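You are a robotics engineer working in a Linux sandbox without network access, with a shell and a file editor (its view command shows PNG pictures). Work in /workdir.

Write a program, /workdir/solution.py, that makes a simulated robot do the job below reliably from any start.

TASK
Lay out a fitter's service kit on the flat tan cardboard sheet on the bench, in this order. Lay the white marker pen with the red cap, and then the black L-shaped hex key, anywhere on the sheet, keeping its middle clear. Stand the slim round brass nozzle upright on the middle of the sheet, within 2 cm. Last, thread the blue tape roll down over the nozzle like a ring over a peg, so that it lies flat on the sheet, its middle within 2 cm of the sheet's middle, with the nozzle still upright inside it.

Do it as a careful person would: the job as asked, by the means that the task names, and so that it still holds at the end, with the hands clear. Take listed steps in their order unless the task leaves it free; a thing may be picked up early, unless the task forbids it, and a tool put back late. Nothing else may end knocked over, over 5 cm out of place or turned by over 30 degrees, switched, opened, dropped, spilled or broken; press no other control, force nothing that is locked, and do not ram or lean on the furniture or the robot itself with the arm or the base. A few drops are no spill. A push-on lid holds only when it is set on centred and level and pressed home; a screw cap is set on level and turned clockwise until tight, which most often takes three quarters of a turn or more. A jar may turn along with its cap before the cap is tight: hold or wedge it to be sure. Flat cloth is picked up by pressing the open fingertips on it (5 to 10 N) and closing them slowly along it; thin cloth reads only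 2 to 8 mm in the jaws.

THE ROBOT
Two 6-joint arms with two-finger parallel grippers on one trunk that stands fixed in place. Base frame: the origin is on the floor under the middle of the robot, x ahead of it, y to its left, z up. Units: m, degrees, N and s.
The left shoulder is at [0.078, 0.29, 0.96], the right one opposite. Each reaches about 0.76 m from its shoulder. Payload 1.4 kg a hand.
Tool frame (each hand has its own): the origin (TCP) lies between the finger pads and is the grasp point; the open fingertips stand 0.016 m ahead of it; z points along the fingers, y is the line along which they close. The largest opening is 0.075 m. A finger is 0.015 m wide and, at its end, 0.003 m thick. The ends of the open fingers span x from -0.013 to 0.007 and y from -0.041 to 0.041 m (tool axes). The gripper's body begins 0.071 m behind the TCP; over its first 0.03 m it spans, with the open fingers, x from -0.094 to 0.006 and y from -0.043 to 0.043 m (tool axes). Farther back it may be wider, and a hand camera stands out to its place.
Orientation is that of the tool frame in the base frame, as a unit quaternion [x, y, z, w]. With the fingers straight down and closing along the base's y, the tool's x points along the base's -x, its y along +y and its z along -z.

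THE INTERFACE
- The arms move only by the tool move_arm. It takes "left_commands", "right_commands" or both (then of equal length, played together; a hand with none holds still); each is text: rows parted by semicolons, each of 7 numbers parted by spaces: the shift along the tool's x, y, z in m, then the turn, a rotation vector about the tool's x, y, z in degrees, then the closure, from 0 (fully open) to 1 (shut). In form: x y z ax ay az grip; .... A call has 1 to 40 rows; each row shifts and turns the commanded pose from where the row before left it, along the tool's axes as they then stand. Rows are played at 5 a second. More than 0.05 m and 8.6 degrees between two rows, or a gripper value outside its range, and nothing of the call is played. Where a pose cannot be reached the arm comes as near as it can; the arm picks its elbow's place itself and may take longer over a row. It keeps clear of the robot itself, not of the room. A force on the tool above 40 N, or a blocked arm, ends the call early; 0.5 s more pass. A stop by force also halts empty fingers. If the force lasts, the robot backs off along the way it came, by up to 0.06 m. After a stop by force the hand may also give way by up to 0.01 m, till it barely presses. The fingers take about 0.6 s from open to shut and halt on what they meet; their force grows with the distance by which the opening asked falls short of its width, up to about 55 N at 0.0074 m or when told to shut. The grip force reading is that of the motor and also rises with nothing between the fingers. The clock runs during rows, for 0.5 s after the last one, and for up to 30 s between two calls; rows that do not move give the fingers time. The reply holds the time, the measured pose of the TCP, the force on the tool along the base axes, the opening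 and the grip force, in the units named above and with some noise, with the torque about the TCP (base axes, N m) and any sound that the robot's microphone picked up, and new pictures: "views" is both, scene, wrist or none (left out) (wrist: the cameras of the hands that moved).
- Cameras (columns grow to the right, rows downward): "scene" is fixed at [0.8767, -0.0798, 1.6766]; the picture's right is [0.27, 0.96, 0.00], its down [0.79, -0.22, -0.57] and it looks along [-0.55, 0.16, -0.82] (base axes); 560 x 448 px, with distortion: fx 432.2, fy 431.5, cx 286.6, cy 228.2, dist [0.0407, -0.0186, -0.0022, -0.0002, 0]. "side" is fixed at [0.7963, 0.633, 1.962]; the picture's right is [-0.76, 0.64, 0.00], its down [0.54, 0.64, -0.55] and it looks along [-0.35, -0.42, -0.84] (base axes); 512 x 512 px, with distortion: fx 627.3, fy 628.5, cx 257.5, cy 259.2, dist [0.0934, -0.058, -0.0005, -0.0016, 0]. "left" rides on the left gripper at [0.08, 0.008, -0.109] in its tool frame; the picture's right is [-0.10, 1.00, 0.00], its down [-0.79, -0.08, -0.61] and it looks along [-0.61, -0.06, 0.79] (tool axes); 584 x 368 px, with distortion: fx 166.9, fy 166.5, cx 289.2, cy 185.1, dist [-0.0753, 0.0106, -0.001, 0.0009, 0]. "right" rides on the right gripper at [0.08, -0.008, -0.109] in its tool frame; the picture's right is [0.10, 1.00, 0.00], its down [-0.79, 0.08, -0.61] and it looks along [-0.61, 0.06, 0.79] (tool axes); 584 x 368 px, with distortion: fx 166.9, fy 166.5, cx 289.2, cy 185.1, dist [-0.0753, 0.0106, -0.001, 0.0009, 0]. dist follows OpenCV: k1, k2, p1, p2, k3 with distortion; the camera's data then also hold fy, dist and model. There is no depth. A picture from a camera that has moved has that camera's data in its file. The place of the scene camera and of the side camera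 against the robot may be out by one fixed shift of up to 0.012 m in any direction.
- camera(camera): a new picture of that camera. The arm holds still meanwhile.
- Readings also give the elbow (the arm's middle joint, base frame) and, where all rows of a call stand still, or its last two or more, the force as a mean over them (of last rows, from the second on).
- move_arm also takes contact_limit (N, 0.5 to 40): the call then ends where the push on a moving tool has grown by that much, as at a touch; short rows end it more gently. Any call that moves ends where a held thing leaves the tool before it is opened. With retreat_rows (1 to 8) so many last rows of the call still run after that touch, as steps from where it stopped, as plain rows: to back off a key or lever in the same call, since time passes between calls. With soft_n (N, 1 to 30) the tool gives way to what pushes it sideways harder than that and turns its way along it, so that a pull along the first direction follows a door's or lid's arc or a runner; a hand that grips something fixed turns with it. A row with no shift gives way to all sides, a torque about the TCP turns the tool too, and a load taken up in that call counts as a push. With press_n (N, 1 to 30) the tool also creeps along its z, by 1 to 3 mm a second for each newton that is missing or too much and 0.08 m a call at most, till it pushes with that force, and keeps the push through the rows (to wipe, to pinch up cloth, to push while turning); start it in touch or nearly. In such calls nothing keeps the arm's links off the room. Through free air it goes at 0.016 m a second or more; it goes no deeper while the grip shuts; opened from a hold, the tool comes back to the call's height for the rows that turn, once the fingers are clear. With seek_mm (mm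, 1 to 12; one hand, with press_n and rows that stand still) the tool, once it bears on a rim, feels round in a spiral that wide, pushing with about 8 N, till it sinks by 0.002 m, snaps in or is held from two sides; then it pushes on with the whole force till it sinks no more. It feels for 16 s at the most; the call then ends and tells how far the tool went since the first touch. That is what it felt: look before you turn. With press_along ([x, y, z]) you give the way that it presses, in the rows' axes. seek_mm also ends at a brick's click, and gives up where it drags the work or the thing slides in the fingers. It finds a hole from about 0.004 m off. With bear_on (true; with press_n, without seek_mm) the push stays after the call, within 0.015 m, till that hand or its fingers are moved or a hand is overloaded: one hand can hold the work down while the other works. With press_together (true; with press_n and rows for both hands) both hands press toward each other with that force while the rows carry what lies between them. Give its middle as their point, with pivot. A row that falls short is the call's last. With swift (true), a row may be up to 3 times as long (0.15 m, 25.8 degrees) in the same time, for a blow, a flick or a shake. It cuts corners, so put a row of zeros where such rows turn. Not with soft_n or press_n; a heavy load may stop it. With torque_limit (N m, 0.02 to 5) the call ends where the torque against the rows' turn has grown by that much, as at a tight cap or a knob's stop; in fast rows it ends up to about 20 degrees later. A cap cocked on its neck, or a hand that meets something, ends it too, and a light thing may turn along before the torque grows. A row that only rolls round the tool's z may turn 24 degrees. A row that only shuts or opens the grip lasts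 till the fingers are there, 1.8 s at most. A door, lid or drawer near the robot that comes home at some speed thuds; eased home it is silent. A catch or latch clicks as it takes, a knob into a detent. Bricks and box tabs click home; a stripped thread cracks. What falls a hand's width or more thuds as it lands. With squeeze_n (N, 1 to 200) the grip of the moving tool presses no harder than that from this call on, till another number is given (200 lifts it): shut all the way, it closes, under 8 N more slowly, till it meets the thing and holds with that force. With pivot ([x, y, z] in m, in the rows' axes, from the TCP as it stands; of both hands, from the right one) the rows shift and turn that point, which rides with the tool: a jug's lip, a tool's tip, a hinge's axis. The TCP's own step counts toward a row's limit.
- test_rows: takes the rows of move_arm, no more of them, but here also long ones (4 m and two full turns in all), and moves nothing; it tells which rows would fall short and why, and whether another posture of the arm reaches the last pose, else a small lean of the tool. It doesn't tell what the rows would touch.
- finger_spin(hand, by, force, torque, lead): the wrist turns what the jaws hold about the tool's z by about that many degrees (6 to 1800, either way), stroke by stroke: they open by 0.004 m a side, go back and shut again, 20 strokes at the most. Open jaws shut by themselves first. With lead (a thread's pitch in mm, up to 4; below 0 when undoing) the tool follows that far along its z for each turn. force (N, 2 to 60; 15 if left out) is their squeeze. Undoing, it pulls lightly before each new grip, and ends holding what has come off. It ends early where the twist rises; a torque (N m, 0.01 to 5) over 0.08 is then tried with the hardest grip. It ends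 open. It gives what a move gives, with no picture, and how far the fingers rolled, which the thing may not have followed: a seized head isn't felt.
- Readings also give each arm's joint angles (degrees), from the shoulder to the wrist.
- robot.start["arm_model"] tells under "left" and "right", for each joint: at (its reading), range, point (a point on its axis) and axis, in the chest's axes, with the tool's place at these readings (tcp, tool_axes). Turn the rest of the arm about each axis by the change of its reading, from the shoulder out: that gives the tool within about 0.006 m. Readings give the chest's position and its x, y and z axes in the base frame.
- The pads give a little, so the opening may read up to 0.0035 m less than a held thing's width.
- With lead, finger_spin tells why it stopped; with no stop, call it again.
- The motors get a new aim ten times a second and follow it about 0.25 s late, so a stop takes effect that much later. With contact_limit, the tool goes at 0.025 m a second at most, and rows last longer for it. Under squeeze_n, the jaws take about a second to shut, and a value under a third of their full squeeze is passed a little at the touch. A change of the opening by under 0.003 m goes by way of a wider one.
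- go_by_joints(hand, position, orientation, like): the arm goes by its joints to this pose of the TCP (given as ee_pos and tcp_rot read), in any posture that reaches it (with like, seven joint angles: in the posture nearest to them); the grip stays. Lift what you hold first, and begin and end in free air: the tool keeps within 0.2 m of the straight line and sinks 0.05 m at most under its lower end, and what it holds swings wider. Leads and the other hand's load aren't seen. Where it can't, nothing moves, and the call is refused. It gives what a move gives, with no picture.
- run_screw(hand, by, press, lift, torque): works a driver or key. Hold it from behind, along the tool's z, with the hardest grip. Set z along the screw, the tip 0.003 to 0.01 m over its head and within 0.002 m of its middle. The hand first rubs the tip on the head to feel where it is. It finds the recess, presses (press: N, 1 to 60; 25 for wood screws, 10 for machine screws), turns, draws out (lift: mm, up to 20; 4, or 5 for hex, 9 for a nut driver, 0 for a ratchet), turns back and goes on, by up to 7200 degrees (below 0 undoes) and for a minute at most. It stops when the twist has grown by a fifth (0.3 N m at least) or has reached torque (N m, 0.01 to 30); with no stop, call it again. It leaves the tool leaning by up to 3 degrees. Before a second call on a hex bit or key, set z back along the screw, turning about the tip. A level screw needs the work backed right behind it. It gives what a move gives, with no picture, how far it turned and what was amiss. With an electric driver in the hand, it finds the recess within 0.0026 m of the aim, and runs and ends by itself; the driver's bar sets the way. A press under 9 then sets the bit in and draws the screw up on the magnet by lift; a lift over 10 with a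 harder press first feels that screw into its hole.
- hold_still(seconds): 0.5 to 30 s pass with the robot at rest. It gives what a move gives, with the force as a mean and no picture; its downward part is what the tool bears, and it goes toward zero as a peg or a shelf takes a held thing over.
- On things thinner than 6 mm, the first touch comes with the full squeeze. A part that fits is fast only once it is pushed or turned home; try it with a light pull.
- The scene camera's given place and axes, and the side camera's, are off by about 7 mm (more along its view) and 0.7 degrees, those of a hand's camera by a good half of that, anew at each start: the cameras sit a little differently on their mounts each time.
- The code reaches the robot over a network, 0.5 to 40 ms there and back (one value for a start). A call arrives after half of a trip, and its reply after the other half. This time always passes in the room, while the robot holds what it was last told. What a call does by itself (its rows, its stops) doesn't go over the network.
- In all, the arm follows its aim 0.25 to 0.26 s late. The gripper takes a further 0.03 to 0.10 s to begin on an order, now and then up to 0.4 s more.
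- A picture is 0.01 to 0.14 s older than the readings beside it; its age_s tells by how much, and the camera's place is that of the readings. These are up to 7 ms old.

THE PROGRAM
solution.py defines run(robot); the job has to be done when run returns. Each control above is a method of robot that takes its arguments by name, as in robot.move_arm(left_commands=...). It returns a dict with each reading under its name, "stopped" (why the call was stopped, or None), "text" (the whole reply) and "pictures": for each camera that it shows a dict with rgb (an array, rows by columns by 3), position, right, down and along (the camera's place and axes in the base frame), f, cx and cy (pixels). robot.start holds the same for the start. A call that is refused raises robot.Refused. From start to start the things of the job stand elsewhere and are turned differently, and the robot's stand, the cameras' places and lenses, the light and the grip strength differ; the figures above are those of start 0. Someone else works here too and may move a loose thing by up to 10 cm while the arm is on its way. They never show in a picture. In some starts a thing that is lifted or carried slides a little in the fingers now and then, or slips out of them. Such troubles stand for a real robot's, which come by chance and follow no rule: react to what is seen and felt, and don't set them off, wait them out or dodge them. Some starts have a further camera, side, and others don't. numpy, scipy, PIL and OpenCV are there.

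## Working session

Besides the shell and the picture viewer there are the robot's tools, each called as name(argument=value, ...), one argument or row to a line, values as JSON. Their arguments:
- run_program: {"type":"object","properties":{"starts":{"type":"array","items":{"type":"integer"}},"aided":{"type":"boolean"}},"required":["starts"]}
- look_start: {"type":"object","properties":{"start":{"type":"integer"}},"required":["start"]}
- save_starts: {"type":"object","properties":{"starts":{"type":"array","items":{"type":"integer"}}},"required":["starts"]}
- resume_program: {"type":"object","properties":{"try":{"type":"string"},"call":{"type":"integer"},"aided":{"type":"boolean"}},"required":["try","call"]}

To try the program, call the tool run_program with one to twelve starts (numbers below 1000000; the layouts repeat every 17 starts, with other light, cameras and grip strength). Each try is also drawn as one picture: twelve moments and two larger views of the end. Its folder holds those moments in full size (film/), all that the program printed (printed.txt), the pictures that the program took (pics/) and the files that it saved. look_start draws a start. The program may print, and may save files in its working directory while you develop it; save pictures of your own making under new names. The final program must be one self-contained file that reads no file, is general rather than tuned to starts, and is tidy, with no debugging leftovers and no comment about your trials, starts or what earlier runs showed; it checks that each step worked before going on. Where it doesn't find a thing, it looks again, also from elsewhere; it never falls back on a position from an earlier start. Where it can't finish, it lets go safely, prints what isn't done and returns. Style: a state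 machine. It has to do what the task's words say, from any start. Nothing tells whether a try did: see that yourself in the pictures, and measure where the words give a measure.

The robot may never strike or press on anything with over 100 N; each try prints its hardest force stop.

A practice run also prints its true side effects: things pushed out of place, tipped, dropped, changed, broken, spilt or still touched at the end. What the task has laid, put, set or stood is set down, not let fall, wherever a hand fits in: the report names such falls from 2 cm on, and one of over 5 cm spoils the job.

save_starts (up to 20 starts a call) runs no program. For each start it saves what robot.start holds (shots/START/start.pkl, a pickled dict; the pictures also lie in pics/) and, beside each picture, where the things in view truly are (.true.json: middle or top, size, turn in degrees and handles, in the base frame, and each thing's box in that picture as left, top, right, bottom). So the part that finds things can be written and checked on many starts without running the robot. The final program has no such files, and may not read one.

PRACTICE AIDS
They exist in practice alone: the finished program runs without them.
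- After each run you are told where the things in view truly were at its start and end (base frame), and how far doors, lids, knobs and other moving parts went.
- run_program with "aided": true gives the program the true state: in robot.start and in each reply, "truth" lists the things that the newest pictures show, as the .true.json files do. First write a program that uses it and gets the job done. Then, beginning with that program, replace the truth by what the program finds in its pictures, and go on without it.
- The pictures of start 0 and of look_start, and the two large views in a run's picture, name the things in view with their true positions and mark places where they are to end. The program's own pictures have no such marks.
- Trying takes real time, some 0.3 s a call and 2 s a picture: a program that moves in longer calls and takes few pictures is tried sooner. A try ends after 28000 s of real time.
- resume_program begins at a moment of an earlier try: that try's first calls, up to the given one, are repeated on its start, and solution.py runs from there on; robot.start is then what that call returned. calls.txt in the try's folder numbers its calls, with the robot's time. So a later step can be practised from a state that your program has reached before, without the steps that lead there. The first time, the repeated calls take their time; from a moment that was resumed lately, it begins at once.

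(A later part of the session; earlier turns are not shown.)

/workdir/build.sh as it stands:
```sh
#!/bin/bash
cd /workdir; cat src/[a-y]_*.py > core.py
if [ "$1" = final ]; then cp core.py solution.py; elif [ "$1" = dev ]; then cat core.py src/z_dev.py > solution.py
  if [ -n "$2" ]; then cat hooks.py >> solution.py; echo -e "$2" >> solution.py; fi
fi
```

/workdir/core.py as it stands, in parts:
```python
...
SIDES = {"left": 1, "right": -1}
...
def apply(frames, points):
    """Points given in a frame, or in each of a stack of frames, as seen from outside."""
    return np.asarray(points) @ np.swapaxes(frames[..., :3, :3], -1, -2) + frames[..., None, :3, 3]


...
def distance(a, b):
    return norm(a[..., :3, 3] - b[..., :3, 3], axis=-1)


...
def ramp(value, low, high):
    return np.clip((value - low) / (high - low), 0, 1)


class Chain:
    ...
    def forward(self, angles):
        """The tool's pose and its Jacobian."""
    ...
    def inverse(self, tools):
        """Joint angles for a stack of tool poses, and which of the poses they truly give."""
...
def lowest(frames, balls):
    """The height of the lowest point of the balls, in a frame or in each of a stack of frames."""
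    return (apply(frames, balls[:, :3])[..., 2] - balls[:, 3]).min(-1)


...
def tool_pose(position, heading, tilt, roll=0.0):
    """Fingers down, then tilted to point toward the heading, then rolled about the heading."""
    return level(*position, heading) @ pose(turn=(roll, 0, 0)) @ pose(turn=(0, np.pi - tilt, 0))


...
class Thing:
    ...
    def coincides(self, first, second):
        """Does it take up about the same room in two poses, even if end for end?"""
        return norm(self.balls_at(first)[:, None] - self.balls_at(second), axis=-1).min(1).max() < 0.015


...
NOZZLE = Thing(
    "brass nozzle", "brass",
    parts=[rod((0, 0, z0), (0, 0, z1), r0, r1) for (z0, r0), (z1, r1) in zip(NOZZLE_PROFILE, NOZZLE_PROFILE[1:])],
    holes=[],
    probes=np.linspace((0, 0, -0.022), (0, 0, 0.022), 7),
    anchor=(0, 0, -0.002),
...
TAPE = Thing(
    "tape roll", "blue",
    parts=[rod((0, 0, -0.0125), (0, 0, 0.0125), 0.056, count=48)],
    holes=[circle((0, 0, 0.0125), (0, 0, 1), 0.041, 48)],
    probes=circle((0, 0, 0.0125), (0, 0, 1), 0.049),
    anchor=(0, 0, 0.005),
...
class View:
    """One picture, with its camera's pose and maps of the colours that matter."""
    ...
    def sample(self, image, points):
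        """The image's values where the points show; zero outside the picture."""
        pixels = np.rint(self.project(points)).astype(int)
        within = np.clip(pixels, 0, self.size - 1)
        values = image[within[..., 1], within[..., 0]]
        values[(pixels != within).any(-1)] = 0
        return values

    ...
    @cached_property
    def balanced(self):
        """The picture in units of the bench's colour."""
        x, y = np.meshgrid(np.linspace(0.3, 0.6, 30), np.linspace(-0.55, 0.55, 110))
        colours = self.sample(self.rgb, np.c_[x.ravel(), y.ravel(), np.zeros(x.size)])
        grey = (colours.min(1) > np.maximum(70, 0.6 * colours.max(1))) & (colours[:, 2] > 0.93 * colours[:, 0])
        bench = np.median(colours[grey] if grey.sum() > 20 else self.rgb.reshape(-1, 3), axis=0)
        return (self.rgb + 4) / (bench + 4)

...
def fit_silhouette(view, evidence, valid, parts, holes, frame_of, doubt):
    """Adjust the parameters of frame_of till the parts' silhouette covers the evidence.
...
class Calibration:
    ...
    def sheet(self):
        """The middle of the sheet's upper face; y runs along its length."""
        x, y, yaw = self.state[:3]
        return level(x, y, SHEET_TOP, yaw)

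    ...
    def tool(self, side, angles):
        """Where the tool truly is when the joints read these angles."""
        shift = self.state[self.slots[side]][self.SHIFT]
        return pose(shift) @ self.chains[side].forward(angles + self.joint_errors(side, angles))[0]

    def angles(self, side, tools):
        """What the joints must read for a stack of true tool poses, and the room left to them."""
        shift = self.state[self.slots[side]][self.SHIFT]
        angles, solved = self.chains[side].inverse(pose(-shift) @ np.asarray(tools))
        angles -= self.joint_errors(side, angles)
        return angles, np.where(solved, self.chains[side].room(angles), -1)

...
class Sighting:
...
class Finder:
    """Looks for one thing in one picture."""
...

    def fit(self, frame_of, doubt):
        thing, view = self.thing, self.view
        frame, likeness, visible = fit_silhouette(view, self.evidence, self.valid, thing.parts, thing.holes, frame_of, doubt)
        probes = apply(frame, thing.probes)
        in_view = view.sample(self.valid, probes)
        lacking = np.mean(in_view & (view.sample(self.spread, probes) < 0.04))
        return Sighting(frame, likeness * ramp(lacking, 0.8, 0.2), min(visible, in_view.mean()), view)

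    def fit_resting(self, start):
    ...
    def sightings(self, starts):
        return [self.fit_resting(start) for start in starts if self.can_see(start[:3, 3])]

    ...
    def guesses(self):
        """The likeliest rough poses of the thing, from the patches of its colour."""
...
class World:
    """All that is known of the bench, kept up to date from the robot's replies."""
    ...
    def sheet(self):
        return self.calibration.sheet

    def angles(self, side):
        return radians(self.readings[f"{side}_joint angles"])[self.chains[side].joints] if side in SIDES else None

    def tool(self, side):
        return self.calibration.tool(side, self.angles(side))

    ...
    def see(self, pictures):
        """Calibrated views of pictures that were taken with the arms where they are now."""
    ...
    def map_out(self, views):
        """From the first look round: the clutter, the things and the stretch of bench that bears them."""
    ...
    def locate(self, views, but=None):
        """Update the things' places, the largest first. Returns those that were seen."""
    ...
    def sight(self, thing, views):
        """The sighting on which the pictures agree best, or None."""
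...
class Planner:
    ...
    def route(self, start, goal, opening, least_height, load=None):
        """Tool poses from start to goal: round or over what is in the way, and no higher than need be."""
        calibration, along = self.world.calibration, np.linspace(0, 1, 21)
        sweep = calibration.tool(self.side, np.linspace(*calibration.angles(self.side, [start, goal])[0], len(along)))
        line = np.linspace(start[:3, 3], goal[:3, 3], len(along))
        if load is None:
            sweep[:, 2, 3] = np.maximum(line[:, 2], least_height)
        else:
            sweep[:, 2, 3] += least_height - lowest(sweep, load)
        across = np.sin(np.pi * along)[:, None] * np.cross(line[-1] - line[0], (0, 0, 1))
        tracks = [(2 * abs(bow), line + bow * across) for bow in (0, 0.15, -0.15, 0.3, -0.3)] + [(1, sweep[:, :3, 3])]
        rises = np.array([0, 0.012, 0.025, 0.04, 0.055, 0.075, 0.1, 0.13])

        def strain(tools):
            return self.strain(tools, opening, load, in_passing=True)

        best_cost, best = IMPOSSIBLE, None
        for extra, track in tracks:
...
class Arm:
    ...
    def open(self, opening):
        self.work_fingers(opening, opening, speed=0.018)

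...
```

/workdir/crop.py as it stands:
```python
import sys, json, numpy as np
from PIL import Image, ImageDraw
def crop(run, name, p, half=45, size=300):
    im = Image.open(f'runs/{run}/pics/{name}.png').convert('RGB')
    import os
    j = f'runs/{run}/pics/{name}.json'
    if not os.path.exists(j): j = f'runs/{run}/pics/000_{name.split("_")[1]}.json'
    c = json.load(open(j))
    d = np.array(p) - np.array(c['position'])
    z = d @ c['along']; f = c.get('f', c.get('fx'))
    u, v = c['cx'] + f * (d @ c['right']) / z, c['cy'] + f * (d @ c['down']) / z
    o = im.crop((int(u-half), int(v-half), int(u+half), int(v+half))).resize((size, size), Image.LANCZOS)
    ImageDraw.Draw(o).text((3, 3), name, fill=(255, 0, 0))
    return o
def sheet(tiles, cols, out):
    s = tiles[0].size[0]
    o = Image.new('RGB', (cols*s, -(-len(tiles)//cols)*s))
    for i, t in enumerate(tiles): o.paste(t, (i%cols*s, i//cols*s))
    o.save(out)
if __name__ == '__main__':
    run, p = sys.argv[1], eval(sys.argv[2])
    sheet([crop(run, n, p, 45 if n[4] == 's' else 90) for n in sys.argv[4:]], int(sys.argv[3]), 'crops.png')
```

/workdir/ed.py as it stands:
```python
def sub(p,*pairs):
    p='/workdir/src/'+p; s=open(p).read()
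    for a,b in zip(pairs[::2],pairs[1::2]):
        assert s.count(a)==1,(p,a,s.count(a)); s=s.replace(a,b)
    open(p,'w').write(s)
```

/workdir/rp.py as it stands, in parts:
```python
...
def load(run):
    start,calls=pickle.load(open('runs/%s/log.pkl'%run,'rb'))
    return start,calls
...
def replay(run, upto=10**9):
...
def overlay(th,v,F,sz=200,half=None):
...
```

```bash
cd /workdir && cp final_022.py solution.py && grep tap runs/025_start223606/log.txt | cut -c1-200; cat runs/024_start223606/pics/151_left.json; echo; sed -n 81,137p core.py; sed -n 307,322p core.py;  sed -n 405,416p core.py
```

```text
#17 28s cpu3.3 survey  l sheet(422 -39 3 y5 t0)tap(352 215 13 y-3 t0) mar(378 428 9 y-83 t0) bra(353 -234 25 y5 t0) hex(359 -384 3 y-58 t0) -> CHOOSE
#119 141s cpu1.4 plan tap l target(345 262 22 h1 t20 r0) open 0.034 -> APPROACH
#125 151s cpu0.9 approach tap l at(352 216 13 y1 t0) TRUE(351 217 12 y84 t0) -> DESCEND
#128 155s cpu0.1 descend tap l at(352 216 13 y1 t0) TRUE(351 217 12 y84 t0) -> GRASP
#131 158s cpu0.2 grasp tap l tool(345 263 65 h1 t19 r-0) off[-1.  1. 43.] gap 18.5 held(351 216 57 y1 t0) TRUE(351 218 58 y85 t1) INH[ 0.  2. -1.] -> CARRY
#135 162s cpu0.9 carry tap l tool(415 13 99 h-5 t19 r1) off[-3.  2. 76.] gap 18.5 held(416 -34 91 y-5 t1) TRUE(416 -33 93 y79 t1) INH[-0.  1. -2.] -> SET_DOWN
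#142 171s cpu0.1 set_down tap l tool(416 12 22 h-5 t19 r0) off[-2.  1. -1.] gap 18.5 held(418 -36 15 y-5 t0) -> RELEASE
#149 177s cpu0.8 release tap l at(417 -34 16 y-3 t0) sheet(423 -38 3 y5 t0) TRUE(415 -33 15 y79 t0) -> CHOOSE
#155 183s cpu1.4 inspect  l sheet(422 -38 3 y5 t0)tap(414 -33 16 y8 t0) mar(410 72 12 y-160 t0) bra(419 -42 28 y0 t0) hex(430 -147 6 y-26 t0) -> DONE
{"position": [0.2814, -0.0906, 0.9043], "right": [-0.6287, 0.7724, 0.0906], "down": [0.2911, 0.1257, 0.9484], "along": [0.7211, 0.6226, -0.3038], "f": 166.9, "cx": 289.2, "cy": 185.1, "fy": 166.5, "dist": [-0.0753, 0.0106, -0.001, 0.0009, 0], "model": "radial", "age_s": 0.013}
class Chain:
    """Kinematics of one arm in the base frame, for stacks of postures."""

    def __init__(self, start, side):
        model = start["arm_model"][side]
        chest = pose(start["chest position"], turn_of(np.array(start["chest axes"]).T))
        self.joints = np.flatnonzero(norm(model["axis"], axis=1) > 0.5)
        self.zero = radians(model["at"])[self.joints]
        self.low, self.high = radians(model["range"])[self.joints].T
        self.low[2] += radians(20)  # the elbow is never to be stretched
        self.points = apply(chest, model["point"])[self.joints]
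        self.axes = unit(np.array(model["axis"])[self.joints] @ chest[:3, :3].T)
        self.tool = chest @ pose(model["tcp"], turn_of(np.array(model["tool_axes"]).T))
        self.twists = np.zeros((6, 4, 4))
        for twist, axis, point in zip(self.twists, self.axes, self.points):
            twist[:3, :3] = np.cross(np.eye(3), axis)
            twist[:3, 3] = np.cross(point, axis)
        self.working = radians([0, 50, 70, 45, 90, 0])

    def forward(self, angles):
        """The tool's pose and its Jacobian."""
        turns = np.asarray(angles) - self.zero
        frame, axes, points = np.eye(4), [], []
        for joint, twist in enumerate(self.twists):
            turn = turns[..., joint, None, None]
            frame = frame @ (np.eye(4) + np.sin(turn) * twist + (1 - np.cos(turn)) * (twist @ twist))
            axes.append(frame[..., :3, :3] @ self.axes[joint])
            points.append(frame[..., :3, :3] @ self.points[joint] + frame[..., :3, 3])
        tool, axes, points = frame @ self.tool, np.stack(axes, -2), np.stack(points, -2)
        columns = np.concatenate([np.cross(axes, tool[..., None, :3, 3] - points), axes], -1)
        return tool, np.swapaxes(columns, -1, -2)

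    def inverse(self, tools):
        """Joint angles for a stack of tool poses, and which of the poses they truly give."""
        angles = np.tile(self.working, (len(tools), 1))
        weight = np.array([1, 1, 1, 0.2, 0.2, 0.2])[:, None]
        unsolved = np.arange(len(tools))
        for _ in range(30):
            if not len(unsolved):
                break
            here, jacobian = self.forward(angles[unsolved])
            goal = tools[unsolved]
            error = np.c_[goal[:, :3, 3] - here[:, :3, 3], turn_of(goal @ inv(here))][..., None] * weight
            far = norm(error, axis=(1, 2)) > 5e-5
            unsolved, error, jacobian = unsolved[far], error[far], jacobian[far] * weight
            transposed = np.swapaxes(jacobian, 1, 2)
            damping = 1e-5 + 0.05 * np.sum(error ** 2, 1, keepdims=True)
            step = np.linalg.solve(transposed @ jacobian + damping * np.eye(6), transposed @ error)[..., 0]
            angles[unsolved] = np.clip(angles[unsolved] + step, self.low - 0.15, self.high + 0.15)
        return angles, ~np.isin(np.arange(len(tools)), unsolved)

    def room(self, angles):
        """How far the joints are from the nearest of their limits."""
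        return np.minimum(angles - self.low, self.high - angles).min(-1)


# ------------------------------------------------------------------ shapes
class View:
    """One picture, with its camera's pose and maps of the colours that matter."""

    def __init__(self, name, picture):
        self.name = name
        self.rgb = np.asarray(picture["rgb"], np.float32)
        self.size = np.array(self.rgb.shape[1::-1])
        self.focal = np.array([picture["f"], picture.get("fy", picture["f"])], float)
        self.centre = np.array([picture["cx"], picture["cy"]], float)
        self.distortion = np.array(picture.get("dist", np.zeros(5)), float)
        axes = np.array([picture["right"], picture["down"], picture["along"]]).T
        self.given = pose(picture["position"], turn_of(axes))
        self.frame = raised(self.given, -BENCH_HEIGHT)
        self.hand = np.zeros(self.rgb.shape[:2], bool)

    def project(self, points):

    @cached_property
    def brass(self):
        """Yellow beyond what cardboard of the same redness has, with the glints on it."""
        excess = self.contrast(1, 2) - 1.6 * abs(self.contrast(0, 1))
        yellow = ramp(cv2.morphologyEx(np.maximum(excess, 0), cv2.MORPH_TOPHAT, np.ones((45, 45))), 0.03, 0.11)
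        white = self.rgb.min(2)
        glint = ramp(white - cv2.medianBlur(white.astype(np.uint8), 41), 12, 30) * (white > 200)
        beside = cv2.dilate(cv2.erode(yellow, np.ones((3, 3))), disc(6))
        return cv2.morphologyEx(np.maximum(yellow, glint * beside), cv2.MORPH_CLOSE, disc(2))

    @cached_property
```

```bash
cd /workdir && cat > t_hid.py <<'EOF'
import json, glob, os
from rp import *
from PIL import Image
start,_=load('025_start223606'); d='runs/024_start223606/pics/'
w=World(start); w.see(start['pictures'])
mount={s: inv(w.chains[s].forward(w.angles(s))[0]) @ View(s,start['pictures'][s]).given for s in SIDES}
names=sorted(os.path.basename(p)[:-4] for p in glob.glob(d+'*.png') if not os.path.basename(p).startswith('000'))
groups=[]
for n in names:
    if groups and int(groups[-1][-1][:3])==int(n[:3])-1: groups[-1].append(n)
    else: groups.append([n])
def setang(s,a):
    r=np.zeros(7); r[w.chains[s].joints]=np.degrees(a); w.readings[f'{s}_joint angles']=r
def park(s): setang(s,w.calibration.angles(s,[tool_pose((0.27, SIDES[s] * 0.43, 0.2), 0, radians(5))])[0][0])
allv=[]
for g in groups:
    k=int(g[0][:3]); pics={}
    for s in SIDES: park(s); w.readings[f'{s}_finger_gap']=0.075 if k<22 else 0.0185 if k in (146,149) else 0.034
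    for n in g:
        c=n[4:]; p=dict(start['pictures'][c]); p['rgb']=np.array(Image.open(d+n+'.png').convert('RGB'))
        if c in SIDES:
            p.update(json.load(open(d+n+'.json'))); setang(c,w.chains[c].inverse((View(c,p).given@inv(mount[c]))[None])[0][0])
        pics[c]=p
    views=w.see(pics)
    if k<=20:
        allv+=views
        if k==20: w.map_out(allv)
    elif k==143: inh=inv(w.tool('left'))@w.places[TAPE]
    elif k==149: break
    elif len(g)>1 and k not in (41,84,118):
        if k==131: w.places[NOZZLE]=w.sheet@NOZZLE.rests[0]
        w.locate(views)
w.places[TAPE]=w.tool('left')@inh
pickle.dump((w,views),open('hid.pkl','wb'))
def fr(F): return (F[:3,3]*1000).round(), round(float(np.degrees(np.arccos(F[2,2].clip(-1,1)))))
print('expected',fr(w.places[NOZZLE]),'tape',fr(w.places[TAPE]))
tiles=[]
for v in views:
    f=Finder(w,NOZZLE,v)
    for s in f.sightings([w.places[NOZZLE]]): print(v.name,'exp',fr(s.frame),round(s.likeness,2),round(s.visible,2),round(s.weight,2)); tiles.append(overlay(NOZZLE,v,s.frame))
    for s in f.sightings(f.guesses()): print(v.name,'  g',fr(s.frame),round(s.likeness,2),round(s.visible,2),round(s.weight,2)); tiles.append(overlay(NOZZLE,v,s.frame))
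s=w.sight(NOZZLE,views); print(s and fr(s.frame))
Image.fromarray(np.hstack(tiles[:8])).save('crops.png')
EOF
python3 t_hid.py
```

```text
expected (array([419., -41.,  28.]), 0) tape (array([418., -37.,  94.]), 0)
scene exp (array([429., -47.,  28.]), 0) 0.0 0.0 -0.0
side exp (array([383., -27.,  28.]), 0) 0.67 1.0 0.07
side   g (array([373., -15.,  13.]), 97) 0.79 1.0 0.18
side   g (array([374., -17.,  13.]), 97) 0.82 1.0 0.21
left exp (array([421., -40.,  28.]), 0) 0.93 0.83 0.36
left   g (array([432., -36.,  14.]), 97) 0.97 1.0 0.46
left   g (array([429., -37.,  14.]), 97) 0.84 1.0 0.31
left   g (array([421., -40.,  28.]), 0) 0.93 0.83 0.36
(array([432., -36.,  14.]), 97)
```

View /workdir/crops.png

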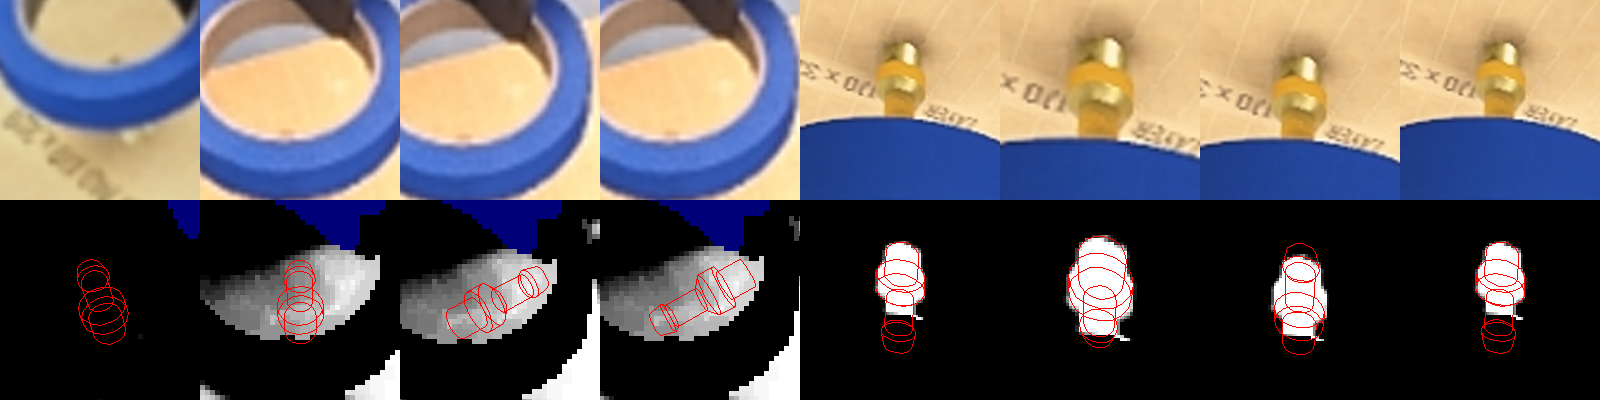

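```bash
cd /workdir && cat t_trk.py; ls src; nproc; grep -n "def sight" -A3 src/*.py | head; grep -n "def route" src/*.py
```

```text
import glob,os
from rp import *
np.set_printoptions(precision=2,suppress=True,linewidth=170)
def data(run):
    s,c=load(run); w=World(s); out={k:[] for k in SIDES}
    cmd={k:w.chains[k].forward(w.angles(k))[0] for k in SIDES}
    for i,(n,kw,o,st) in enumerate(c):
        if n!='move_arm': continue
        side='left' if 'left_commands' in kw else 'right'; ch=w.chains[side]
        q0=w.angles(side); w.readings.update(o); q=w.angles(side); Ts=[]
        for row in kw[side+'_commands'].split(';'):
            r=np.array(row.split(),float); cmd[side]=cmd[side]@pose(r[:3],radians(r[3:6])); Ts.append(cmd[side])
        if o['stopped'] or 'out of reach' in o['text']: cmd[side]=ch.forward(q)[0]; continue
        qc=ch.inverse(np.array(Ts))[0]
        out[side].append(dict(i=i,st=st,q0=q0,q=q,qc=qc,J=ch.forward(q)[1],z=ch.forward(q)[0][2,3]))
    return out
if __name__=='__main__':
  for run in ['006_start1','006_start2','006_start4','006_start7','007_start9','007_start13','007_start16']:
    D=data(run)
    for side in SIDES:
        d=[x for x in D[side] if not x['st'].startswith(('grasp','set_down')) and len(x['qc'])>3]
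        res=[]
        for j in range(6):
            e=[x for x in d if abs(x['q'][j]-x['q0'][j])>radians(1) and abs(x['qc'][-1,j]-x['qc'][-3,j])>radians(.1) and np.sign(x['qc'][-1,j]-x['qc'][-3,j])==np.sign(x['q'][j]-x['q0'][j])]
            y=np.degrees([x['qc'][-1,j]-x['q'][j] for x in e]); s=np.array([np.sign(x['q'][j]-x['q0'][j]) for x in e]); g=np.array([x['J'][2,j] for x in e])
            A=np.c_[np.ones(len(y)),s]; p=np.linalg.lstsq(A,y,rcond=None)[0]
            res.append('%5.2f %4.2f (%.2f)'%(p[0],p[1],(y-A@p).std()))
        print(run[4:],side[0],' | '.join(res))
a_geometry.py
b_shapes.py
c_vision.py
d_calib.py
e_find.py
f_plan.py
g_arm.py
h_job.py
z_dev.py
2
src/e_find.py:49:    def sightings(self, starts):
src/e_find.py-50-        return [self.fit_resting(start) for start in starts if self.can_see(start[:3, 3])]
src/e_find.py-51-
src/e_find.py-52-    def can_see(self, point):
--
src/e_find.py:230:    def sight(self, thing, views):
src/e_find.py-231-        """The sighting on which the pictures agree best, or None."""
src/e_find.py-232-        finders = [Finder(self, thing, view) for view in views]
src/e_find.py-233-        expected = [self.places[thing]] if thing in self.places else []
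src/f_plan.py:147:    def route(self, start, goal, opening, least_height, load=None):
```

```bash
cd /workdir && cat > t_hid2.py <<'EOF'
# collect (world, views) at the moment when the held roll hangs over the nozzle
import glob, os, copy
from rp import *
from multiprocessing import Pool
def one(run):
    try:
        start,calls=load(run); held=pickle.load(open(f'runs/{run}/held.pkl','rb'))
        idx=[i for i,c in enumerate(calls) if c[3]=='carry:tape roll' and c[0]=='camera']
        if not idx or not calls[0][3].startswith('survey'): return
        last=idx[-1]; allv=[]; mapped=False
        for i,state,views,w,truth in replay(run,last):
            if i<0: continue
            if state.startswith('survey'): allv+=views; continue
            if not mapped: w.map_out(allv); mapped=True
            if i==last:
                side=views[-1].name; k=max(k for k in held if k<=i)
                w.places[TAPE]=w.tool(side)@held[k]
                for v in views:
                    for a in list(v.__dict__):
                        if a in ('balanced','light','red','blue','brass','dark','tan','bare'): del v.__dict__[a]
                w.readings.pop('pictures',None)
                pickle.dump((w,views),open(f'/tmp/hid/{run}.pkl','wb')); return run
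            if state=='release:brass nozzle' or state=='approach:tape roll':
                if state.startswith('rel'): w.places={NOZZLE:w.sheet@NOZZLE.rests[0]}
                w.locate(views)
    except Exception as e: print(run,repr(e))
os.makedirs('/tmp/hid',exist_ok=True)
runs=[p.split('/')[1] for p in sorted(glob.glob('runs/*/held.pkl'))]
with Pool(2) as p: print(sum(r is not None for r in p.map(one,runs,1)),len(runs))
EOF
OMP_NUM_THREADS=1 OPENBLAS_NUM_THREADS=1 timeout 560 python3 t_hid2.py; cp hid.pkl /tmp/hid/024_start223606.pkl; ls /tmp/hid | wc -l
```

```text
64 68
65
```

```bash
cd /workdir && cat > t_hid3.py <<'EOF'
import glob
from rp import *
def tilt(F): return np.degrees(np.arccos(F[2,2].clip(-1,1)))
for p in sorted(glob.glob('/tmp/hid/*.pkl')):
    w,views=pickle.load(open(p,'rb')); E=w.places[NOZZLE]; line=[]; alt=0; altl=0
    for v in views:
        f=Finder(w,NOZZLE,v); vis0=v.sample(f.valid,apply(E,NOZZLE.probes)).mean()
        for s in f.sightings([E]): line.append('%s v%.1f>%.2f l%.2f d%2.0f'%(v.name[:2],vis0,s.visible,s.likeness,1000*distance(s.frame,E)))
        for s in f.sightings(f.guesses()):
            if s.visible>.75 and s.likeness>.78 and not NOZZLE.coincides(s.frame,E) and s.weight>alt: alt=s.weight; altl='%s l%.2f t%.0f'%(v.name[:2],s.likeness,tilt(s.frame))
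    s=w.sight(NOZZLE,views)
    r='-' if s is None else 'ok' if NOZZLE.coincides(s.frame,E) else 'WRONG'
    if alt>0.2 or r=='WRONG': print(p[9:-4].replace('start',''),' | '.join(line),'ALT %.2f'%alt,altl,r)
    else: print(r,end=' ')
EOF
python3 t_hid3.py
```

```text
Traceback (most recent call last):
  File "/workdir/t_hid3.py", line 5, in <module>
    w,views=pickle.load(open(p,'rb')); E=w.places[NOZZLE]; line=[]; alt=0; altl=0
                                         ~~~~~~~~^^^^^^^^
KeyError: Thing(name='brass nozzle', colour='brass', parts=[array([[ 0.00000000e+00,  7.50000000e-03, -2.50000000e-02],
       [-2.87012574e-03,  6.92909649e-03, -2.50000000e-02],
       [-5.30330086e-03,  5.30330086e-03, -2.50000000e-02],
       [-6.92909649e-03,  2.87012574e-03, -2.50000000e-02],
       [-7.50000000e-03,  4.59242550e-19, -2.50000000e-02],
       [-6.92909649e-03, -2.87012574e-03, -2.50000000e-02],
       [-5.30330086e-03, -5.30330086e-03, -2.50000000e-02],
       [-2.87012574e-03, -6.92909649e-03, -2.50000000e-02],
       [-9.18485099e-19, -7.50000000e-03, -2.50000000e-02],
       [ 2.87012574e-03, -6.92909649e-03, -2.50000000e-02],
       [ 5.30330086e-03, -5.30330086e-03, -2.50000000e-02],
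       [ 6.92909649e-03, -2.87012574e-03, -2.50000000e-02],
       [ 7.50000000e-03, -1.37772765e-18, -2.50000000e-02],
       [ 6.92909649e-03,  2.87012574e-03, -2.50000000e-02],
       [ 5.30330086e-03,  5.30330086e-03, -2.50000000e-02],
       [ 2.87012574e-03,  6.92909649e-03, -2.50000000e-02],
       [ 0.00000000e+00,  7.50000000e-03, -1.25000000e-02],
       [-2.87012574e-03,  6.92909649e-03, -1.25000000e-02],
       [-5.30330086e-03,  5.30330086e-03, -1.25000000e-02],
       [-6.92909649e-03,  2.87012574e-03, -1.25000000e-02],
       [-7.50000000e-03,  4.59242550e-19, -1.25000000e-02],
       [-6.92909649e-03, -2.87012574e-03, -1.25000000e-02],
       [-5.30330086e-03, -5.30330086e-03, -1.25000000e-02],
       [-2.87012574e-03, -6.92909649e-03, -1.25000000e-02],
       [-9.18485099e-19, -7.50000000e-03, -1.25000000e-02],
       [ 2.87012574e-03, -6.92909649e-03, -1.25000000e-02],
       [ 5.30330086e-03, -5.30330086e-03, -1.25000000e-02],
       [ 6.92909649e-03, -2.87012574e-03, -1.25000000e-02],
       [ 7.50000000e-03, -1.37772765e-18, -1.25000000e-02],
       [ 6.92909649e-03,  2.87012574e-03, -1.25000000e-02],
       [ 5.30330086e-03,  5.30330086e-03, -1.25000000e-02],
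       [ 2.87012574e-03,  6.92909649e-03, -1.25000000e-02]]), array([[ 0.00000000e+00,  7.50000000e-03, -1.25000000e-02],
       [-2.87012574e-03,  6.92909649e-03, -1.25000000e-02],
       [-5.30330086e-03,  5.30330086e-03, -1.25000000e-02],
       [-6.92909649e-03,  2.87012574e-03, -1.25000000e-02],
       [-7.50000000e-03,  4.59242550e-19, -1.25000000e-02],
       [-6.92909649e-03, -2.87012574e-03, -1.25000000e-02],
       [-5.30330086e-03, -5.30330086e-03, -1.25000000e-02],
       [-2.87012574e-03, -6.92909649e-03, -1.25000000e-02],
       [-9.18485099e-19, -7.50000000e-03, -1.25000000e-02],
       [ 2.87012574e-03, -6.92909649e-03, -1.25000000e-02],
       [ 5.30330086e-03, -5.30330086e-03, -1.25000000e-02],
       [ 6.92909649e-03, -2.87012574e-03, -1.25000000e-02],
       [ 7.50000000e-03, -1.37772765e-18, -1.25000000e-02],
       [ 6.92909649e-03,  2.87012574e-03, -1.25000000e-02],
       [ 5.30330086e-03,  5.30330086e-03, -1.25000000e-02],
       [ 2.87012574e-03,  6.92909649e-03, -1.25000000e-02],
       [ 0.00000000e+00,  1.07000000e-02, -1.20000000e-02],
       [-4.09471273e-03,  9.88551100e-03, -1.20000000e-02],
       [-7.56604256e-03,  7.56604256e-03, -1.20000000e-02],
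       [-9.88551100e-03,  4.09471273e-03, -1.20000000e-02],
       [-1.07000000e-02,  6.55186038e-19, -1.20000000e-02],
       [-9.88551100e-03, -4.09471273e-03, -1.20000000e-02],
       [-7.56604256e-03, -7.56604256e-03, -1.20000000e-02],
       [-4.09471273e-03, -9.88551100e-03, -1.20000000e-02],
       [-1.31037208e-18, -1.07000000e-02, -1.20000000e-02],
       [ 4.09471273e-03, -9.88551100e-03, -1.20000000e-02],
       [ 7.56604256e-03, -7.56604256e-03, -1.20000000e-02],
       [ 9.88551100e-03, -4.09471273e-03, -1.20000000e-02],
       [ 1.07000000e-02, -1.96555811e-18, -1.20000000e-02],
       [ 9.88551100e-03,  4.09471273e-03, -1.20000000e-02],
       [ 7.56604256e-03,  7.56604256e-03, -1.20000000e-02],
       [ 4.09471273e-03,  9.88551100e-03, -1.20000000e-02]]), array([[ 0.00000000e+00,  1.07000000e-02, -1.20000000e-02],
       [-4.09471273e-03,  9.88551100e-03, -1.20000000e-02],
       [-7.56604256e-03,  7.56604256e-03, -1.20000000e-02],
       [-9.88551100e-03,  4.09471273e-03, -1.20000000e-02],
       [-1.07000000e-02,  6.55186038e-19, -1.20000000e-02],
       [-9.88551100e-03, -4.09471273e-03, -1.20000000e-02],
       [-7.56604256e-03, -7.56604256e-03, -1.20000000e-02],
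       [-4.09471273e-03, -9.88551100e-03, -1.20000000e-02],
       [-1.31037208e-18, -1.07000000e-02, -1.20000000e-02],
       [ 4.09471273e-03, -9.88551100e-03, -1.20000000e-02],
       [ 7.56604256e-03, -7.56604256e-03, -1.20000000e-02],
       [ 9.88551100e-03, -4.09471273e-03, -1.20000000e-02],
       [ 1.07000000e-02, -1.96555811e-18, -1.20000000e-02],
       [ 9.88551100e-03,  4.09471273e-03, -1.20000000e-02],
       [ 7.56604256e-03,  7.56604256e-03, -1.20000000e-02],
       [ 4.09471273e-03,  9.88551100e-03, -1.20000000e-02],
       [ 0.00000000e+00,  1.07000000e-02, -4.00000000e-03],
       [-4.09471273e-03,  9.88551100e-03, -4.00000000e-03],
       [-7.56604256e-03,  7.56604256e-03, -4.00000000e-03],
       [-9.88551100e-03,  4.09471273e-03, -4.00000000e-03],
       [-1.07000000e-02,  6.55186038e-19, -4.00000000e-03],
       [-9.88551100e-03, -4.09471273e-03, -4.00000000e-03],
       [-7.56604256e-03, -7.56604256e-03, -4.00000000e-03],
       [-4.09471273e-03, -9.88551100e-03, -4.00000000e-03],
       [-1.31037208e-18, -1.07000000e-02, -4.00000000e-03],
       [ 4.09471273e-03, -9.88551100e-03, -4.00000000e-03],
       [ 7.56604256e-03, -7.56604256e-03, -4.00000000e-03],
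       [ 9.88551100e-03, -4.09471273e-03, -4.00000000e-03],
       [ 1.07000000e-02, -1.96555811e-18, -4.00000000e-03],
       [ 9.88551100e-03,  4.09471273e-03, -4.00000000e-03],
       [ 7.56604256e-03,  7.56604256e-03, -4.00000000e-03],
       [ 4.09471273e-03,  9.88551100e-03, -4.00000000e-03]]), array([[ 0.00000000e+00,  1.07000000e-02, -4.00000000e-03],
       [-4.09471273e-03,  9.88551100e-03, -4.00000000e-03],
       [-7.56604256e-03,  7.56604256e-03, -4.00000000e-03],
       [-9.88551100e-03,  4.09471273e-03, -4.00000000e-03],
       [-1.07000000e-02,  6.55186038e-19, -4.00000000e-03],
       [-9.88551100e-03, -4.09471273e-03, -4.00000000e-03],
       [-7.56604256e-03, -7.56604256e-03, -4.00000000e-03],
       [-4.09471273e-03, -9.88551100e-03, -4.00000000e-03],
       [-1.31037208e-18, -1.07000000e-02, -4.00000000e-03],
       [ 4.09471273e-03, -9.88551100e-03, -4.00000000e-03],
       [ 7.56604256e-03, -7.56604256e-03, -4.00000000e-03],
       [ 9.88551100e-03, -4.09471273e-03, -4.00000000e-03],
       [ 1.07000000e-02, -1.96555811e-18, -4.00000000e-03],
       [ 9.88551100e-03,  4.09471273e-03, -4.00000000e-03],
       [ 7.56604256e-03,  7.56604256e-03, -4.00000000e-03],
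       [ 4.09471273e-03,  9.88551100e-03, -4.00000000e-03],
       [ 0.00000000e+00,  5.90000000e-03,  0.00000000e+00],
       [-2.25783225e-03,  5.45088924e-03,  0.00000000e+00],
       [-4.17193001e-03,  4.17193001e-03,  0.00000000e+00],
       [-5.45088924e-03,  2.25783225e-03,  0.00000000e+00],
       [-5.90000000e-03,  3.61270806e-19,  0.00000000e+00],
       [-5.45088924e-03, -2.25783225e-03,  0.00000000e+00],
       [-4.17193001e-03, -4.17193001e-03,  0.00000000e+00],
       [-2.25783225e-03, -5.45088924e-03,  0.00000000e+00],
       [-7.22541611e-19, -5.90000000e-03,  0.00000000e+00],
       [ 2.25783225e-03, -5.45088924e-03,  0.00000000e+00],
       [ 4.17193001e-03, -4.17193001e-03,  0.00000000e+00],
       [ 5.45088924e-03, -2.25783225e-03,  0.00000000e+00],
       [ 5.90000000e-03, -1.08381242e-18,  0.00000000e+00],
       [ 5.45088924e-03,  2.25783225e-03,  0.00000000e+00],
       [ 4.17193001e-03,  4.17193001e-03,  0.00000000e+00],
       [ 2.25783225e-03,  5.45088924e-03,  0.00000000e+00]]), array([[ 0.00000000e+00,  5.90000000e-03,  0.00000000e+00],
       [-2.25783225e-03,  5.45088924e-03,  0.00000000e+00],
       [-4.17193001e-03,  4.17193001e-03,  0.00000000e+00],
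       [-5.45088924e-03,  2.25783225e-03,  0.00000000e+00],
       [-5.90000000e-03,  3.61270806e-19,  0.00000000e+00],
       [-5.45088924e-03, -2.25783225e-03,  0.00000000e+00],
       [-4.17193001e-03, -4.17193001e-03,  0.00000000e+00],
       [-2.25783225e-03, -5.45088924e-03,  0.00000000e+00],
       [-7.22541611e-19, -5.90000000e-03,  0.00000000e+00],
       [ 2.25783225e-03, -5.45088924e-03,  0.00000000e+00],
       [ 4.17193001e-03, -4.17193001e-03,  0.00000000e+00],
       [ 5.45088924e-03, -2.25783225e-03,  0.00000000e+00],
       [ 5.90000000e-03, -1.08381242e-18,  0.00000000e+00],
       [ 5.45088924e-03,  2.25783225e-03,  0.00000000e+00],
       [ 4.17193001e-03,  4.17193001e-03,  0.00000000e+00],
       [ 2.25783225e-03,  5.45088924e-03,  0.00000000e+00],
       [ 0.00000000e+00,  5.90000000e-03,  1.60000000e-02],
       [-2.25783225e-03,  5.45088924e-03,  1.60000000e-02],
       [-4.17193001e-03,  4.17193001e-03,  1.60000000e-02],
       [-5.45088924e-03,  2.25783225e-03,  1.60000000e-02],
       [-5.90000000e-03,  3.61270806e-19,  1.60000000e-02],
       [-5.45088924e-03, -2.25783225e-03,  1.60000000e-02],
       [-4.17193001e-03, -4.17193001e-03,  1.60000000e-02],
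       [-2.25783225e-03, -5.45088924e-03,  1.60000000e-02],
       [-7.22541611e-19, -5.90000000e-03,  1.60000000e-02],
       [ 2.25783225e-03, -5.45088924e-03,  1.60000000e-02],
       [ 4.17193001e-03, -4.17193001e-03,  1.60000000e-02],
       [ 5.45088924e-03, -2.25783225e-03,  1.60000000e-02],
       [ 5.90000000e-03, -1.08381242e-18,  1.60000000e-02],
       [ 5.45088924e-03,  2.25783225e-03,  1.60000000e-02],
       [ 4.17193001e-03,  4.17193001e-03,  1.60000000e-02],
       [ 2.25783225e-03,  5.45088924e-03,  1.60000000e-02]]), array([[ 0.00000000e+00,  5.90000000e-03,  1.60000000e-02],
       [-2.25783225e-03,  5.45088924e-03,  1.60000000e-02],
       [-4.17193001e-03,  4.17193001e-03,  1.60000000e-02],
       [-5.45088924e-03,  2.25783225e-03,  1.60000000e-02],
       [-5.90000000e-03,  3.61270806e-19,  1.60000000e-02],
       [-5.45088924e-03, -2.25783225e-03,  1.60000000e-02],
       [-4.17193001e-03, -4.17193001e-03,  1.60000000e-02],
       [-2.25783225e-03, -5.45088924e-03,  1.60000000e-02],
       [-7.22541611e-19, -5.90000000e-03,  1.60000000e-02],
       [ 2.25783225e-03, -5.45088924e-03,  1.60000000e-02],
       [ 4.17193001e-03, -4.17193001e-03,  1.60000000e-02],
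       [ 5.45088924e-03, -2.25783225e-03,  1.60000000e-02],
       [ 5.90000000e-03, -1.08381242e-18,  1.60000000e-02],
       [ 5.45088924e-03,  2.25783225e-03,  1.60000000e-02],
       [ 4.17193001e-03,  4.17193001e-03,  1.60000000e-02],
       [ 2.25783225e-03,  5.45088924e-03,  1.60000000e-02],
       [ 0.00000000e+00,  7.20000000e-03,  1.80000000e-02],
       [-2.75532071e-03,  6.65193263e-03,  1.80000000e-02],
       [-5.09116882e-03,  5.09116882e-03,  1.80000000e-02],
       [-6.65193263e-03,  2.75532071e-03,  1.80000000e-02],
       [-7.20000000e-03,  4.40872848e-19,  1.80000000e-02],
       [-6.65193263e-03, -2.75532071e-03,  1.80000000e-02],
       [-5.09116882e-03, -5.09116882e-03,  1.80000000e-02],
       [-2.75532071e-03, -6.65193263e-03,  1.80000000e-02],
       [-8.81745695e-19, -7.20000000e-03,  1.80000000e-02],
       [ 2.75532071e-03, -6.65193263e-03,  1.80000000e-02],
       [ 5.09116882e-03, -5.09116882e-03,  1.80000000e-02],
       [ 6.65193263e-03, -2.75532071e-03,  1.80000000e-02],
       [ 7.20000000e-03, -1.32261854e-18,  1.80000000e-02],
       [ 6.65193263e-03,  2.75532071e-03,  1.80000000e-02],
       [ 5.09116882e-03,  5.09116882e-03,  1.80000000e-02],
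       [ 2.75532071e-03,  6.65193263e-03,  1.80000000e-02]]), array([[ 0.00000000e+00,  7.20000000e-03,  1.80000000e-02],
       [-2.75532071e-03,  6.65193263e-03,  1.80000000e-02],
       [-5.09116882e-03,  5.09116882e-03,  1.80000000e-02],
       [-6.65193263e-03,  2.75532071e-03,  1.80000000e-02],
       [-7.20000000e-03,  4.40872848e-19,  1.80000000e-02],
       [-6.65193263e-03, -2.75532071e-03,  1.80000000e-02],
       [-5.09116882e-03, -5.09116882e-03,  1.80000000e-02],
       [-2.75532071e-03, -6.65193263e-03,  1.80000000e-02],
       [-8.81745695e-19, -7.20000000e-03,  1.80000000e-02],
       [ 2.75532071e-03, -6.65193263e-03,  1.80000000e-02],
       [ 5.09116882e-03, -5.09116882e-03,  1.80000000e-02],
       [ 6.65193263e-03, -2.75532071e-03,  1.80000000e-02],
       [ 7.20000000e-03, -1.32261854e-18,  1.80000000e-02],
       [ 6.65193263e-03,  2.75532071e-03,  1.80000000e-02],
       [ 5.09116882e-03,  5.09116882e-03,  1.80000000e-02],
       [ 2.75532071e-03,  6.65193263e-03,  1.80000000e-02],
       [ 0.00000000e+00,  5.70000000e-03,  2.50000000e-02],
       [-2.18129556e-03,  5.26611334e-03,  2.50000000e-02],
       [-4.03050865e-03,  4.03050865e-03,  2.50000000e-02],
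       [-5.26611334e-03,  2.18129556e-03,  2.50000000e-02],
       [-5.70000000e-03,  3.49024338e-19,  2.50000000e-02],
       [-5.26611334e-03, -2.18129556e-03,  2.50000000e-02],
       [-4.03050865e-03, -4.03050865e-03,  2.50000000e-02],
       [-2.18129556e-03, -5.26611334e-03,  2.50000000e-02],
       [-6.98048676e-19, -5.70000000e-03,  2.50000000e-02],
       [ 2.18129556e-03, -5.26611334e-03,  2.50000000e-02],
       [ 4.03050865e-03, -4.03050865e-03,  2.50000000e-02],
       [ 5.26611334e-03, -2.18129556e-03,  2.50000000e-02],
       [ 5.70000000e-03, -1.04707301e-18,  2.50000000e-02],
       [ 5.26611334e-03,  2.18129556e-03,  2.50000000e-02],
       [ 4.03050865e-03,  4.03050865e-03,  2.50000000e-02],
       [ 2.18129556e-03,  5.26611334e-03,  2.50000000e-02]])], holes=[], probes=array([[ 0.        ,  0.        , -0.022     ],
       [ 0.        ,  0.        , -0.01466667],
       [ 0.        ,  0.        , -0.00733333],
       [ 0.        ,  0.        ,  0.        ],
       [ 0.        ,  0.        ,  0.00733333],
       [ 0.        ,  0.        ,  0.01466667],
       [ 0.        ,  0.        ,  0.022     ]]), anchor=(0, 0, -0.002), balls=array([[ 0.    ,  0.    , -0.018 ,  0.007 ],
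       [ 0.    ,  0.    , -0.0108,  0.007 ],
       [ 0.    ,  0.    , -0.0036,  0.007 ],
       [ 0.    ,  0.    ,  0.0036,  0.007 ],
       [ 0.    ,  0.    ,  0.0108,  0.007 ],
       [ 0.    ,  0.    ,  0.018 ,  0.007 ],
       [ 0.    ,  0.    , -0.007 ,  0.011 ]]), rests=[array([[1.   , 0.   , 0.   , 0.   ],
       [0.   , 1.   , 0.   , 0.   ],
       [0.   , 0.   , 1.   , 0.025],
       [0.   , 0.   , 0.   , 1.   ]]), array([[-0.12186934,  0.        ,  0.99254615,  0.        ],
       [ 0.        ,  1.        ,  0.        ,  0.        ],
       [-0.99254615,  0.        , -0.12186934,  0.0105    ],
       [ 0.        ,  0.        ,  0.        ,  1.        ]])], likeness=0.78, perches=[])
```

```bash
cd /workdir && sed -i 's/; E=w.places\[NOZZLE\]/; w.places={next(t for t in KIT if t.name==k.name):F for k,F in w.places.items()}; E=w.places[NOZZLE]/' t_hid3.py && python3 t_hid3.py 2>&1 | cut -c1-260 | head -60
```

```text
- 009_12 sc v0.0>0.00 l0.00 d 0 | si v0.1>0.14 l0.88 d 3 | le v0.6>0.57 l0.88 d 2 ALT 0.32 le l0.89 t97 ok
ok 010_23 sc v0.7>0.57 l0.98 d 6 | si v0.6>0.57 l0.98 d 2 | ri v0.9>0.91 l0.93 d 5 ALT 0.49 ri l0.98 t97 ok
010_24 sc v0.6>0.57 l0.97 d 3 | si v0.6>0.57 l0.91 d 3 | le v0.0>0.00 l0.00 d10 ALT 0.25 si l0.93 t97 ok
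- 010_32 sc v0.1>0.14 l0.97 d 1 | si v0.3>0.29 l0.82 d 1 | le v0.3>0.27 l0.56 d 2 ALT 0.24 si l0.84 t97 -
010_33 sc v0.0>0.14 l0.00 d 4 | si v0.1>0.00 l0.01 d 4 | le v0.4>0.29 l0.33 d 3 ALT 0.30 le l0.89 t97 -
011_17 sc v0.1>0.14 l0.99 d 1 | si v0.4>0.29 l0.99 d 2 | le v1.0>0.93 l0.96 d 2 ALT 0.41 le l0.93 t97 ok
011_18 sc v0.7>0.71 l0.97 d 1 | si v0.6>0.95 l0.65 d25 | ri v0.7>0.71 l0.92 d 1 ALT 0.45 ri l0.95 t97 ok
- - ok 012_40 sc v0.4>0.42 l0.98 d 1 | le v0.9>0.84 l0.72 d 7 ALT 0.40 le l0.91 t97 -
- - 012_50 sc v0.9>0.79 l0.94 d 2 | ri v0.4>0.43 l0.76 d 4 ALT 0.20 sc l0.80 t0 ok
ok - - ok 013_55 sc v0.4>0.43 l0.96 d 2 | si v0.1>0.14 l0.54 d 0 | ri v0.7>0.78 l0.95 d 1 ALT 0.49 ri l0.96 t97 ok
013_56 sc v0.1>0.14 l0.95 d 1 | si v0.7>0.71 l0.99 d 1 | le v0.1>0.14 l0.68 d 2 ALT 0.34 si l0.99 t97 ok
013_57 sc v0.3>0.29 l1.00 d 1 | si v0.4>0.43 l0.97 d 1 | ri v0.9>0.86 l0.93 d 2 ALT 0.49 ri l0.98 t97 ok
ok - 013_60 sc v0.3>0.29 l0.99 d 0 | si v0.3>0.29 l0.92 d 3 | le v0.6>0.57 l0.96 d 3 ALT 0.39 le l0.97 t97 ok
013_64 sc v0.0>0.00 l0.30 d 1 | si v0.3>0.14 l0.21 d 3 | le v0.9>0.81 l0.94 d 2 ALT 0.49 le l0.98 t97 ok
- ok 014_62 sc v0.6>0.57 l0.94 d 2 | ri v0.4>0.43 l0.62 d 4 ALT 0.29 ri l0.82 t97 ok
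- - - - 015_70 sc v0.7>0.97 l0.72 d22 | le v0.7>0.71 l0.90 d 0 ALT 0.28 sc l0.92 t97 ok
- 015_81 sc v0.3>0.29 l0.99 d 0 | le v0.9>0.86 l0.95 d 4 ALT 0.46 le l0.96 t97 ok
- - ok ok 016_83 sc v0.7>0.71 l0.97 d 1 | le v0.9>0.86 l0.89 d 1 ALT 0.35 sc l0.97 t97 ok
016_84 sc v0.4>0.57 l0.95 d 3 | le v0.7>0.71 l0.94 d 2 ALT 0.43 le l0.95 t97 ok
018_109 sc v0.6>0.43 l0.99 d 4 | si v0.7>0.71 l1.00 d 0 | le v0.0>0.00 l0.00 d 9 ALT 0.35 si l1.00 t97 ok
ok 018_113 sc v0.6>0.57 l0.93 d 2 | si v0.4>0.43 l0.81 d 3 | le v1.0>0.86 l0.91 d 4 ALT 0.49 le l0.97 t97 ok
- - ok 020_250001 sc v0.4>0.43 l0.99 d 2 | si v0.7>0.71 l0.86 d 2 | le v0.4>0.41 l0.81 d 4 ALT 0.26 le l0.81 t97 ok
ok ok ok 020_654321 sc v0.6>0.57 l1.00 d 0 | si v0.7>0.57 l1.00 d 2 | le v0.6>0.70 l0.96 d 1 ALT 0.40 le l0.96 t97 ok
- 020_876543 sc v0.7>0.71 l0.98 d 2 | si v0.7>0.71 l0.98 d 3 | le v0.9>0.86 l0.96 d 5 ALT 0.49 le l0.98 t97 ok
020_99999 sc v0.0>0.00 l0.16 d 1 | si v0.1>0.00 l0.11 d 2 | le v0.7>0.71 l0.96 d 1 ALT 0.44 le l0.97 t97 ok
020_999998 sc v0.3>0.14 l0.19 d 4 | si v0.0>0.00 l0.32 d 2 | le v0.0>0.00 l0.00 d 7 ALT 0.35 le l0.86 t0 -
021_85 sc v0.1>0.00 l0.22 d 3 | le v0.9>0.86 l0.93 d 2 ALT 0.50 le l0.99 t97 ok
021_89 sc v0.4>0.42 l0.99 d 3 | ri v0.9>0.86 l0.95 d 3 ALT 0.47 ri l0.97 t97 ok
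ok 021_99 sc v0.4>0.43 l0.89 d 1 | le v1.0>1.00 l0.97 d 4 ALT 0.42 le l0.91 t97 ok
024_223606 sc v0.0>0.00 l0.00 d11 | si v0.1>1.00 l0.67 d39 | le v0.9>0.83 l0.93 d 2 ALT 0.46 le l0.97 t97 WRONG
- 
```

```bash
cd /workdir && python3 - <<'EOF'
from ed import sub
sub('e_find.py',
'''    def fit(self, frame_of, doubt):
        thing, view = self.thing, self.view
        frame, likeness, visible = fit_silhouette(view, self.evidence, self.valid, thing.parts, thing.holes, frame_of, doubt)
        probes = apply(frame, thing.probes)
        in_view = view.sample(self.valid, probes)
        lacking = np.mean(in_view & (view.sample(self.spread, probes) < 0.04))
        return Sighting(frame, likeness * ramp(lacking, 0.8, 0.2), min(visible, in_view.mean()), view)
''',
'''    def probe(self, image, frame):
        return self.view.sample(image, apply(frame, self.thing.probes))

    def fit(self, frame_of, doubt):
        thing, view = self.thing, self.view
        frame, likeness, visible = fit_silhouette(view, self.evidence, self.valid, thing.parts, thing.holes, frame_of, doubt)
        in_view = self.probe(self.valid, frame)
        lacking = np.mean(in_view & (self.probe(self.spread, frame) < 0.04))
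        # A fit that strays out of hiding has still not seen the place where it began.
        visible = min(visible, in_view.mean(), self.probe(self.valid, frame_of(np.zeros(len(doubt)))).mean())
        return Sighting(frame, likeness * ramp(lacking, 0.8, 0.2), visible, view)
''')
sub('f_plan.py',
'''            sweep[:, 2, 3] += least_height - lowest(sweep, load)
''',
'''            # The load sinks only once it is well away from what it hung over.
            kept_height = lowest(start, load) * ramp(norm((line - line[0])[:, :2], axis=1), 0.16, 0.09)
            sweep[:, 2, 3] += np.maximum(least_height, kept_height) - lowest(sweep, load)
''')
EOF
./build.sh; sed -n 77,79p core.py; sed -n 160,163p core.py; python3 t_hid3.py 2>&1 | grep -o "WRONG\|223606.*" | head; python3 crop.py 024_start61803 "(0.418,0.242,0.79)" 4 167_scene 171_scene 179_scene 183_scene 168_side 172_side 180_side 184_side 169_left 173_left 181_left 185_left; sed -n 147,167p runs/024_start61803/calls.txt | tr '\n' ';'
```

```text
def ramp(value, low, high):
    return np.clip((value - low) / (high - low), 0, 1)

def lowest(frames, balls):
    """The height of the lowest point of the balls, in a frame or in each of a stack of frames."""
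    return (apply(frames, balls[:, :3])[..., 2] - balls[:, 3]).min(-1)

223606 sc v0.0>0.00 l0.00 d11 | si v0.1>0.14 l0.67 d39 | le v0.9>0.83 l0.93 d 2 ALT 0.46 le l0.97 t97 ok
147 171.0 s camera;148 178.4 s move_arm;149 178.4 s camera;150 178.4 s camera;151 178.5 s camera;152 180.3 s move_arm;153 182.3 s move_arm;154 183.0 s move_arm;155 184.9 s move_arm;156 186.7 s move_arm;157 186.7 s camera;158 186.7 s camera;159 186.7 s camera;160 193.3 s move_arm;161 193.3 s camera;162 193.3 s camera;163 193.4 s camera;164 195.2 s move_arm;165 197.1 s move_arm;166 197.1 s camera;167 198.1 s move_arm;
```

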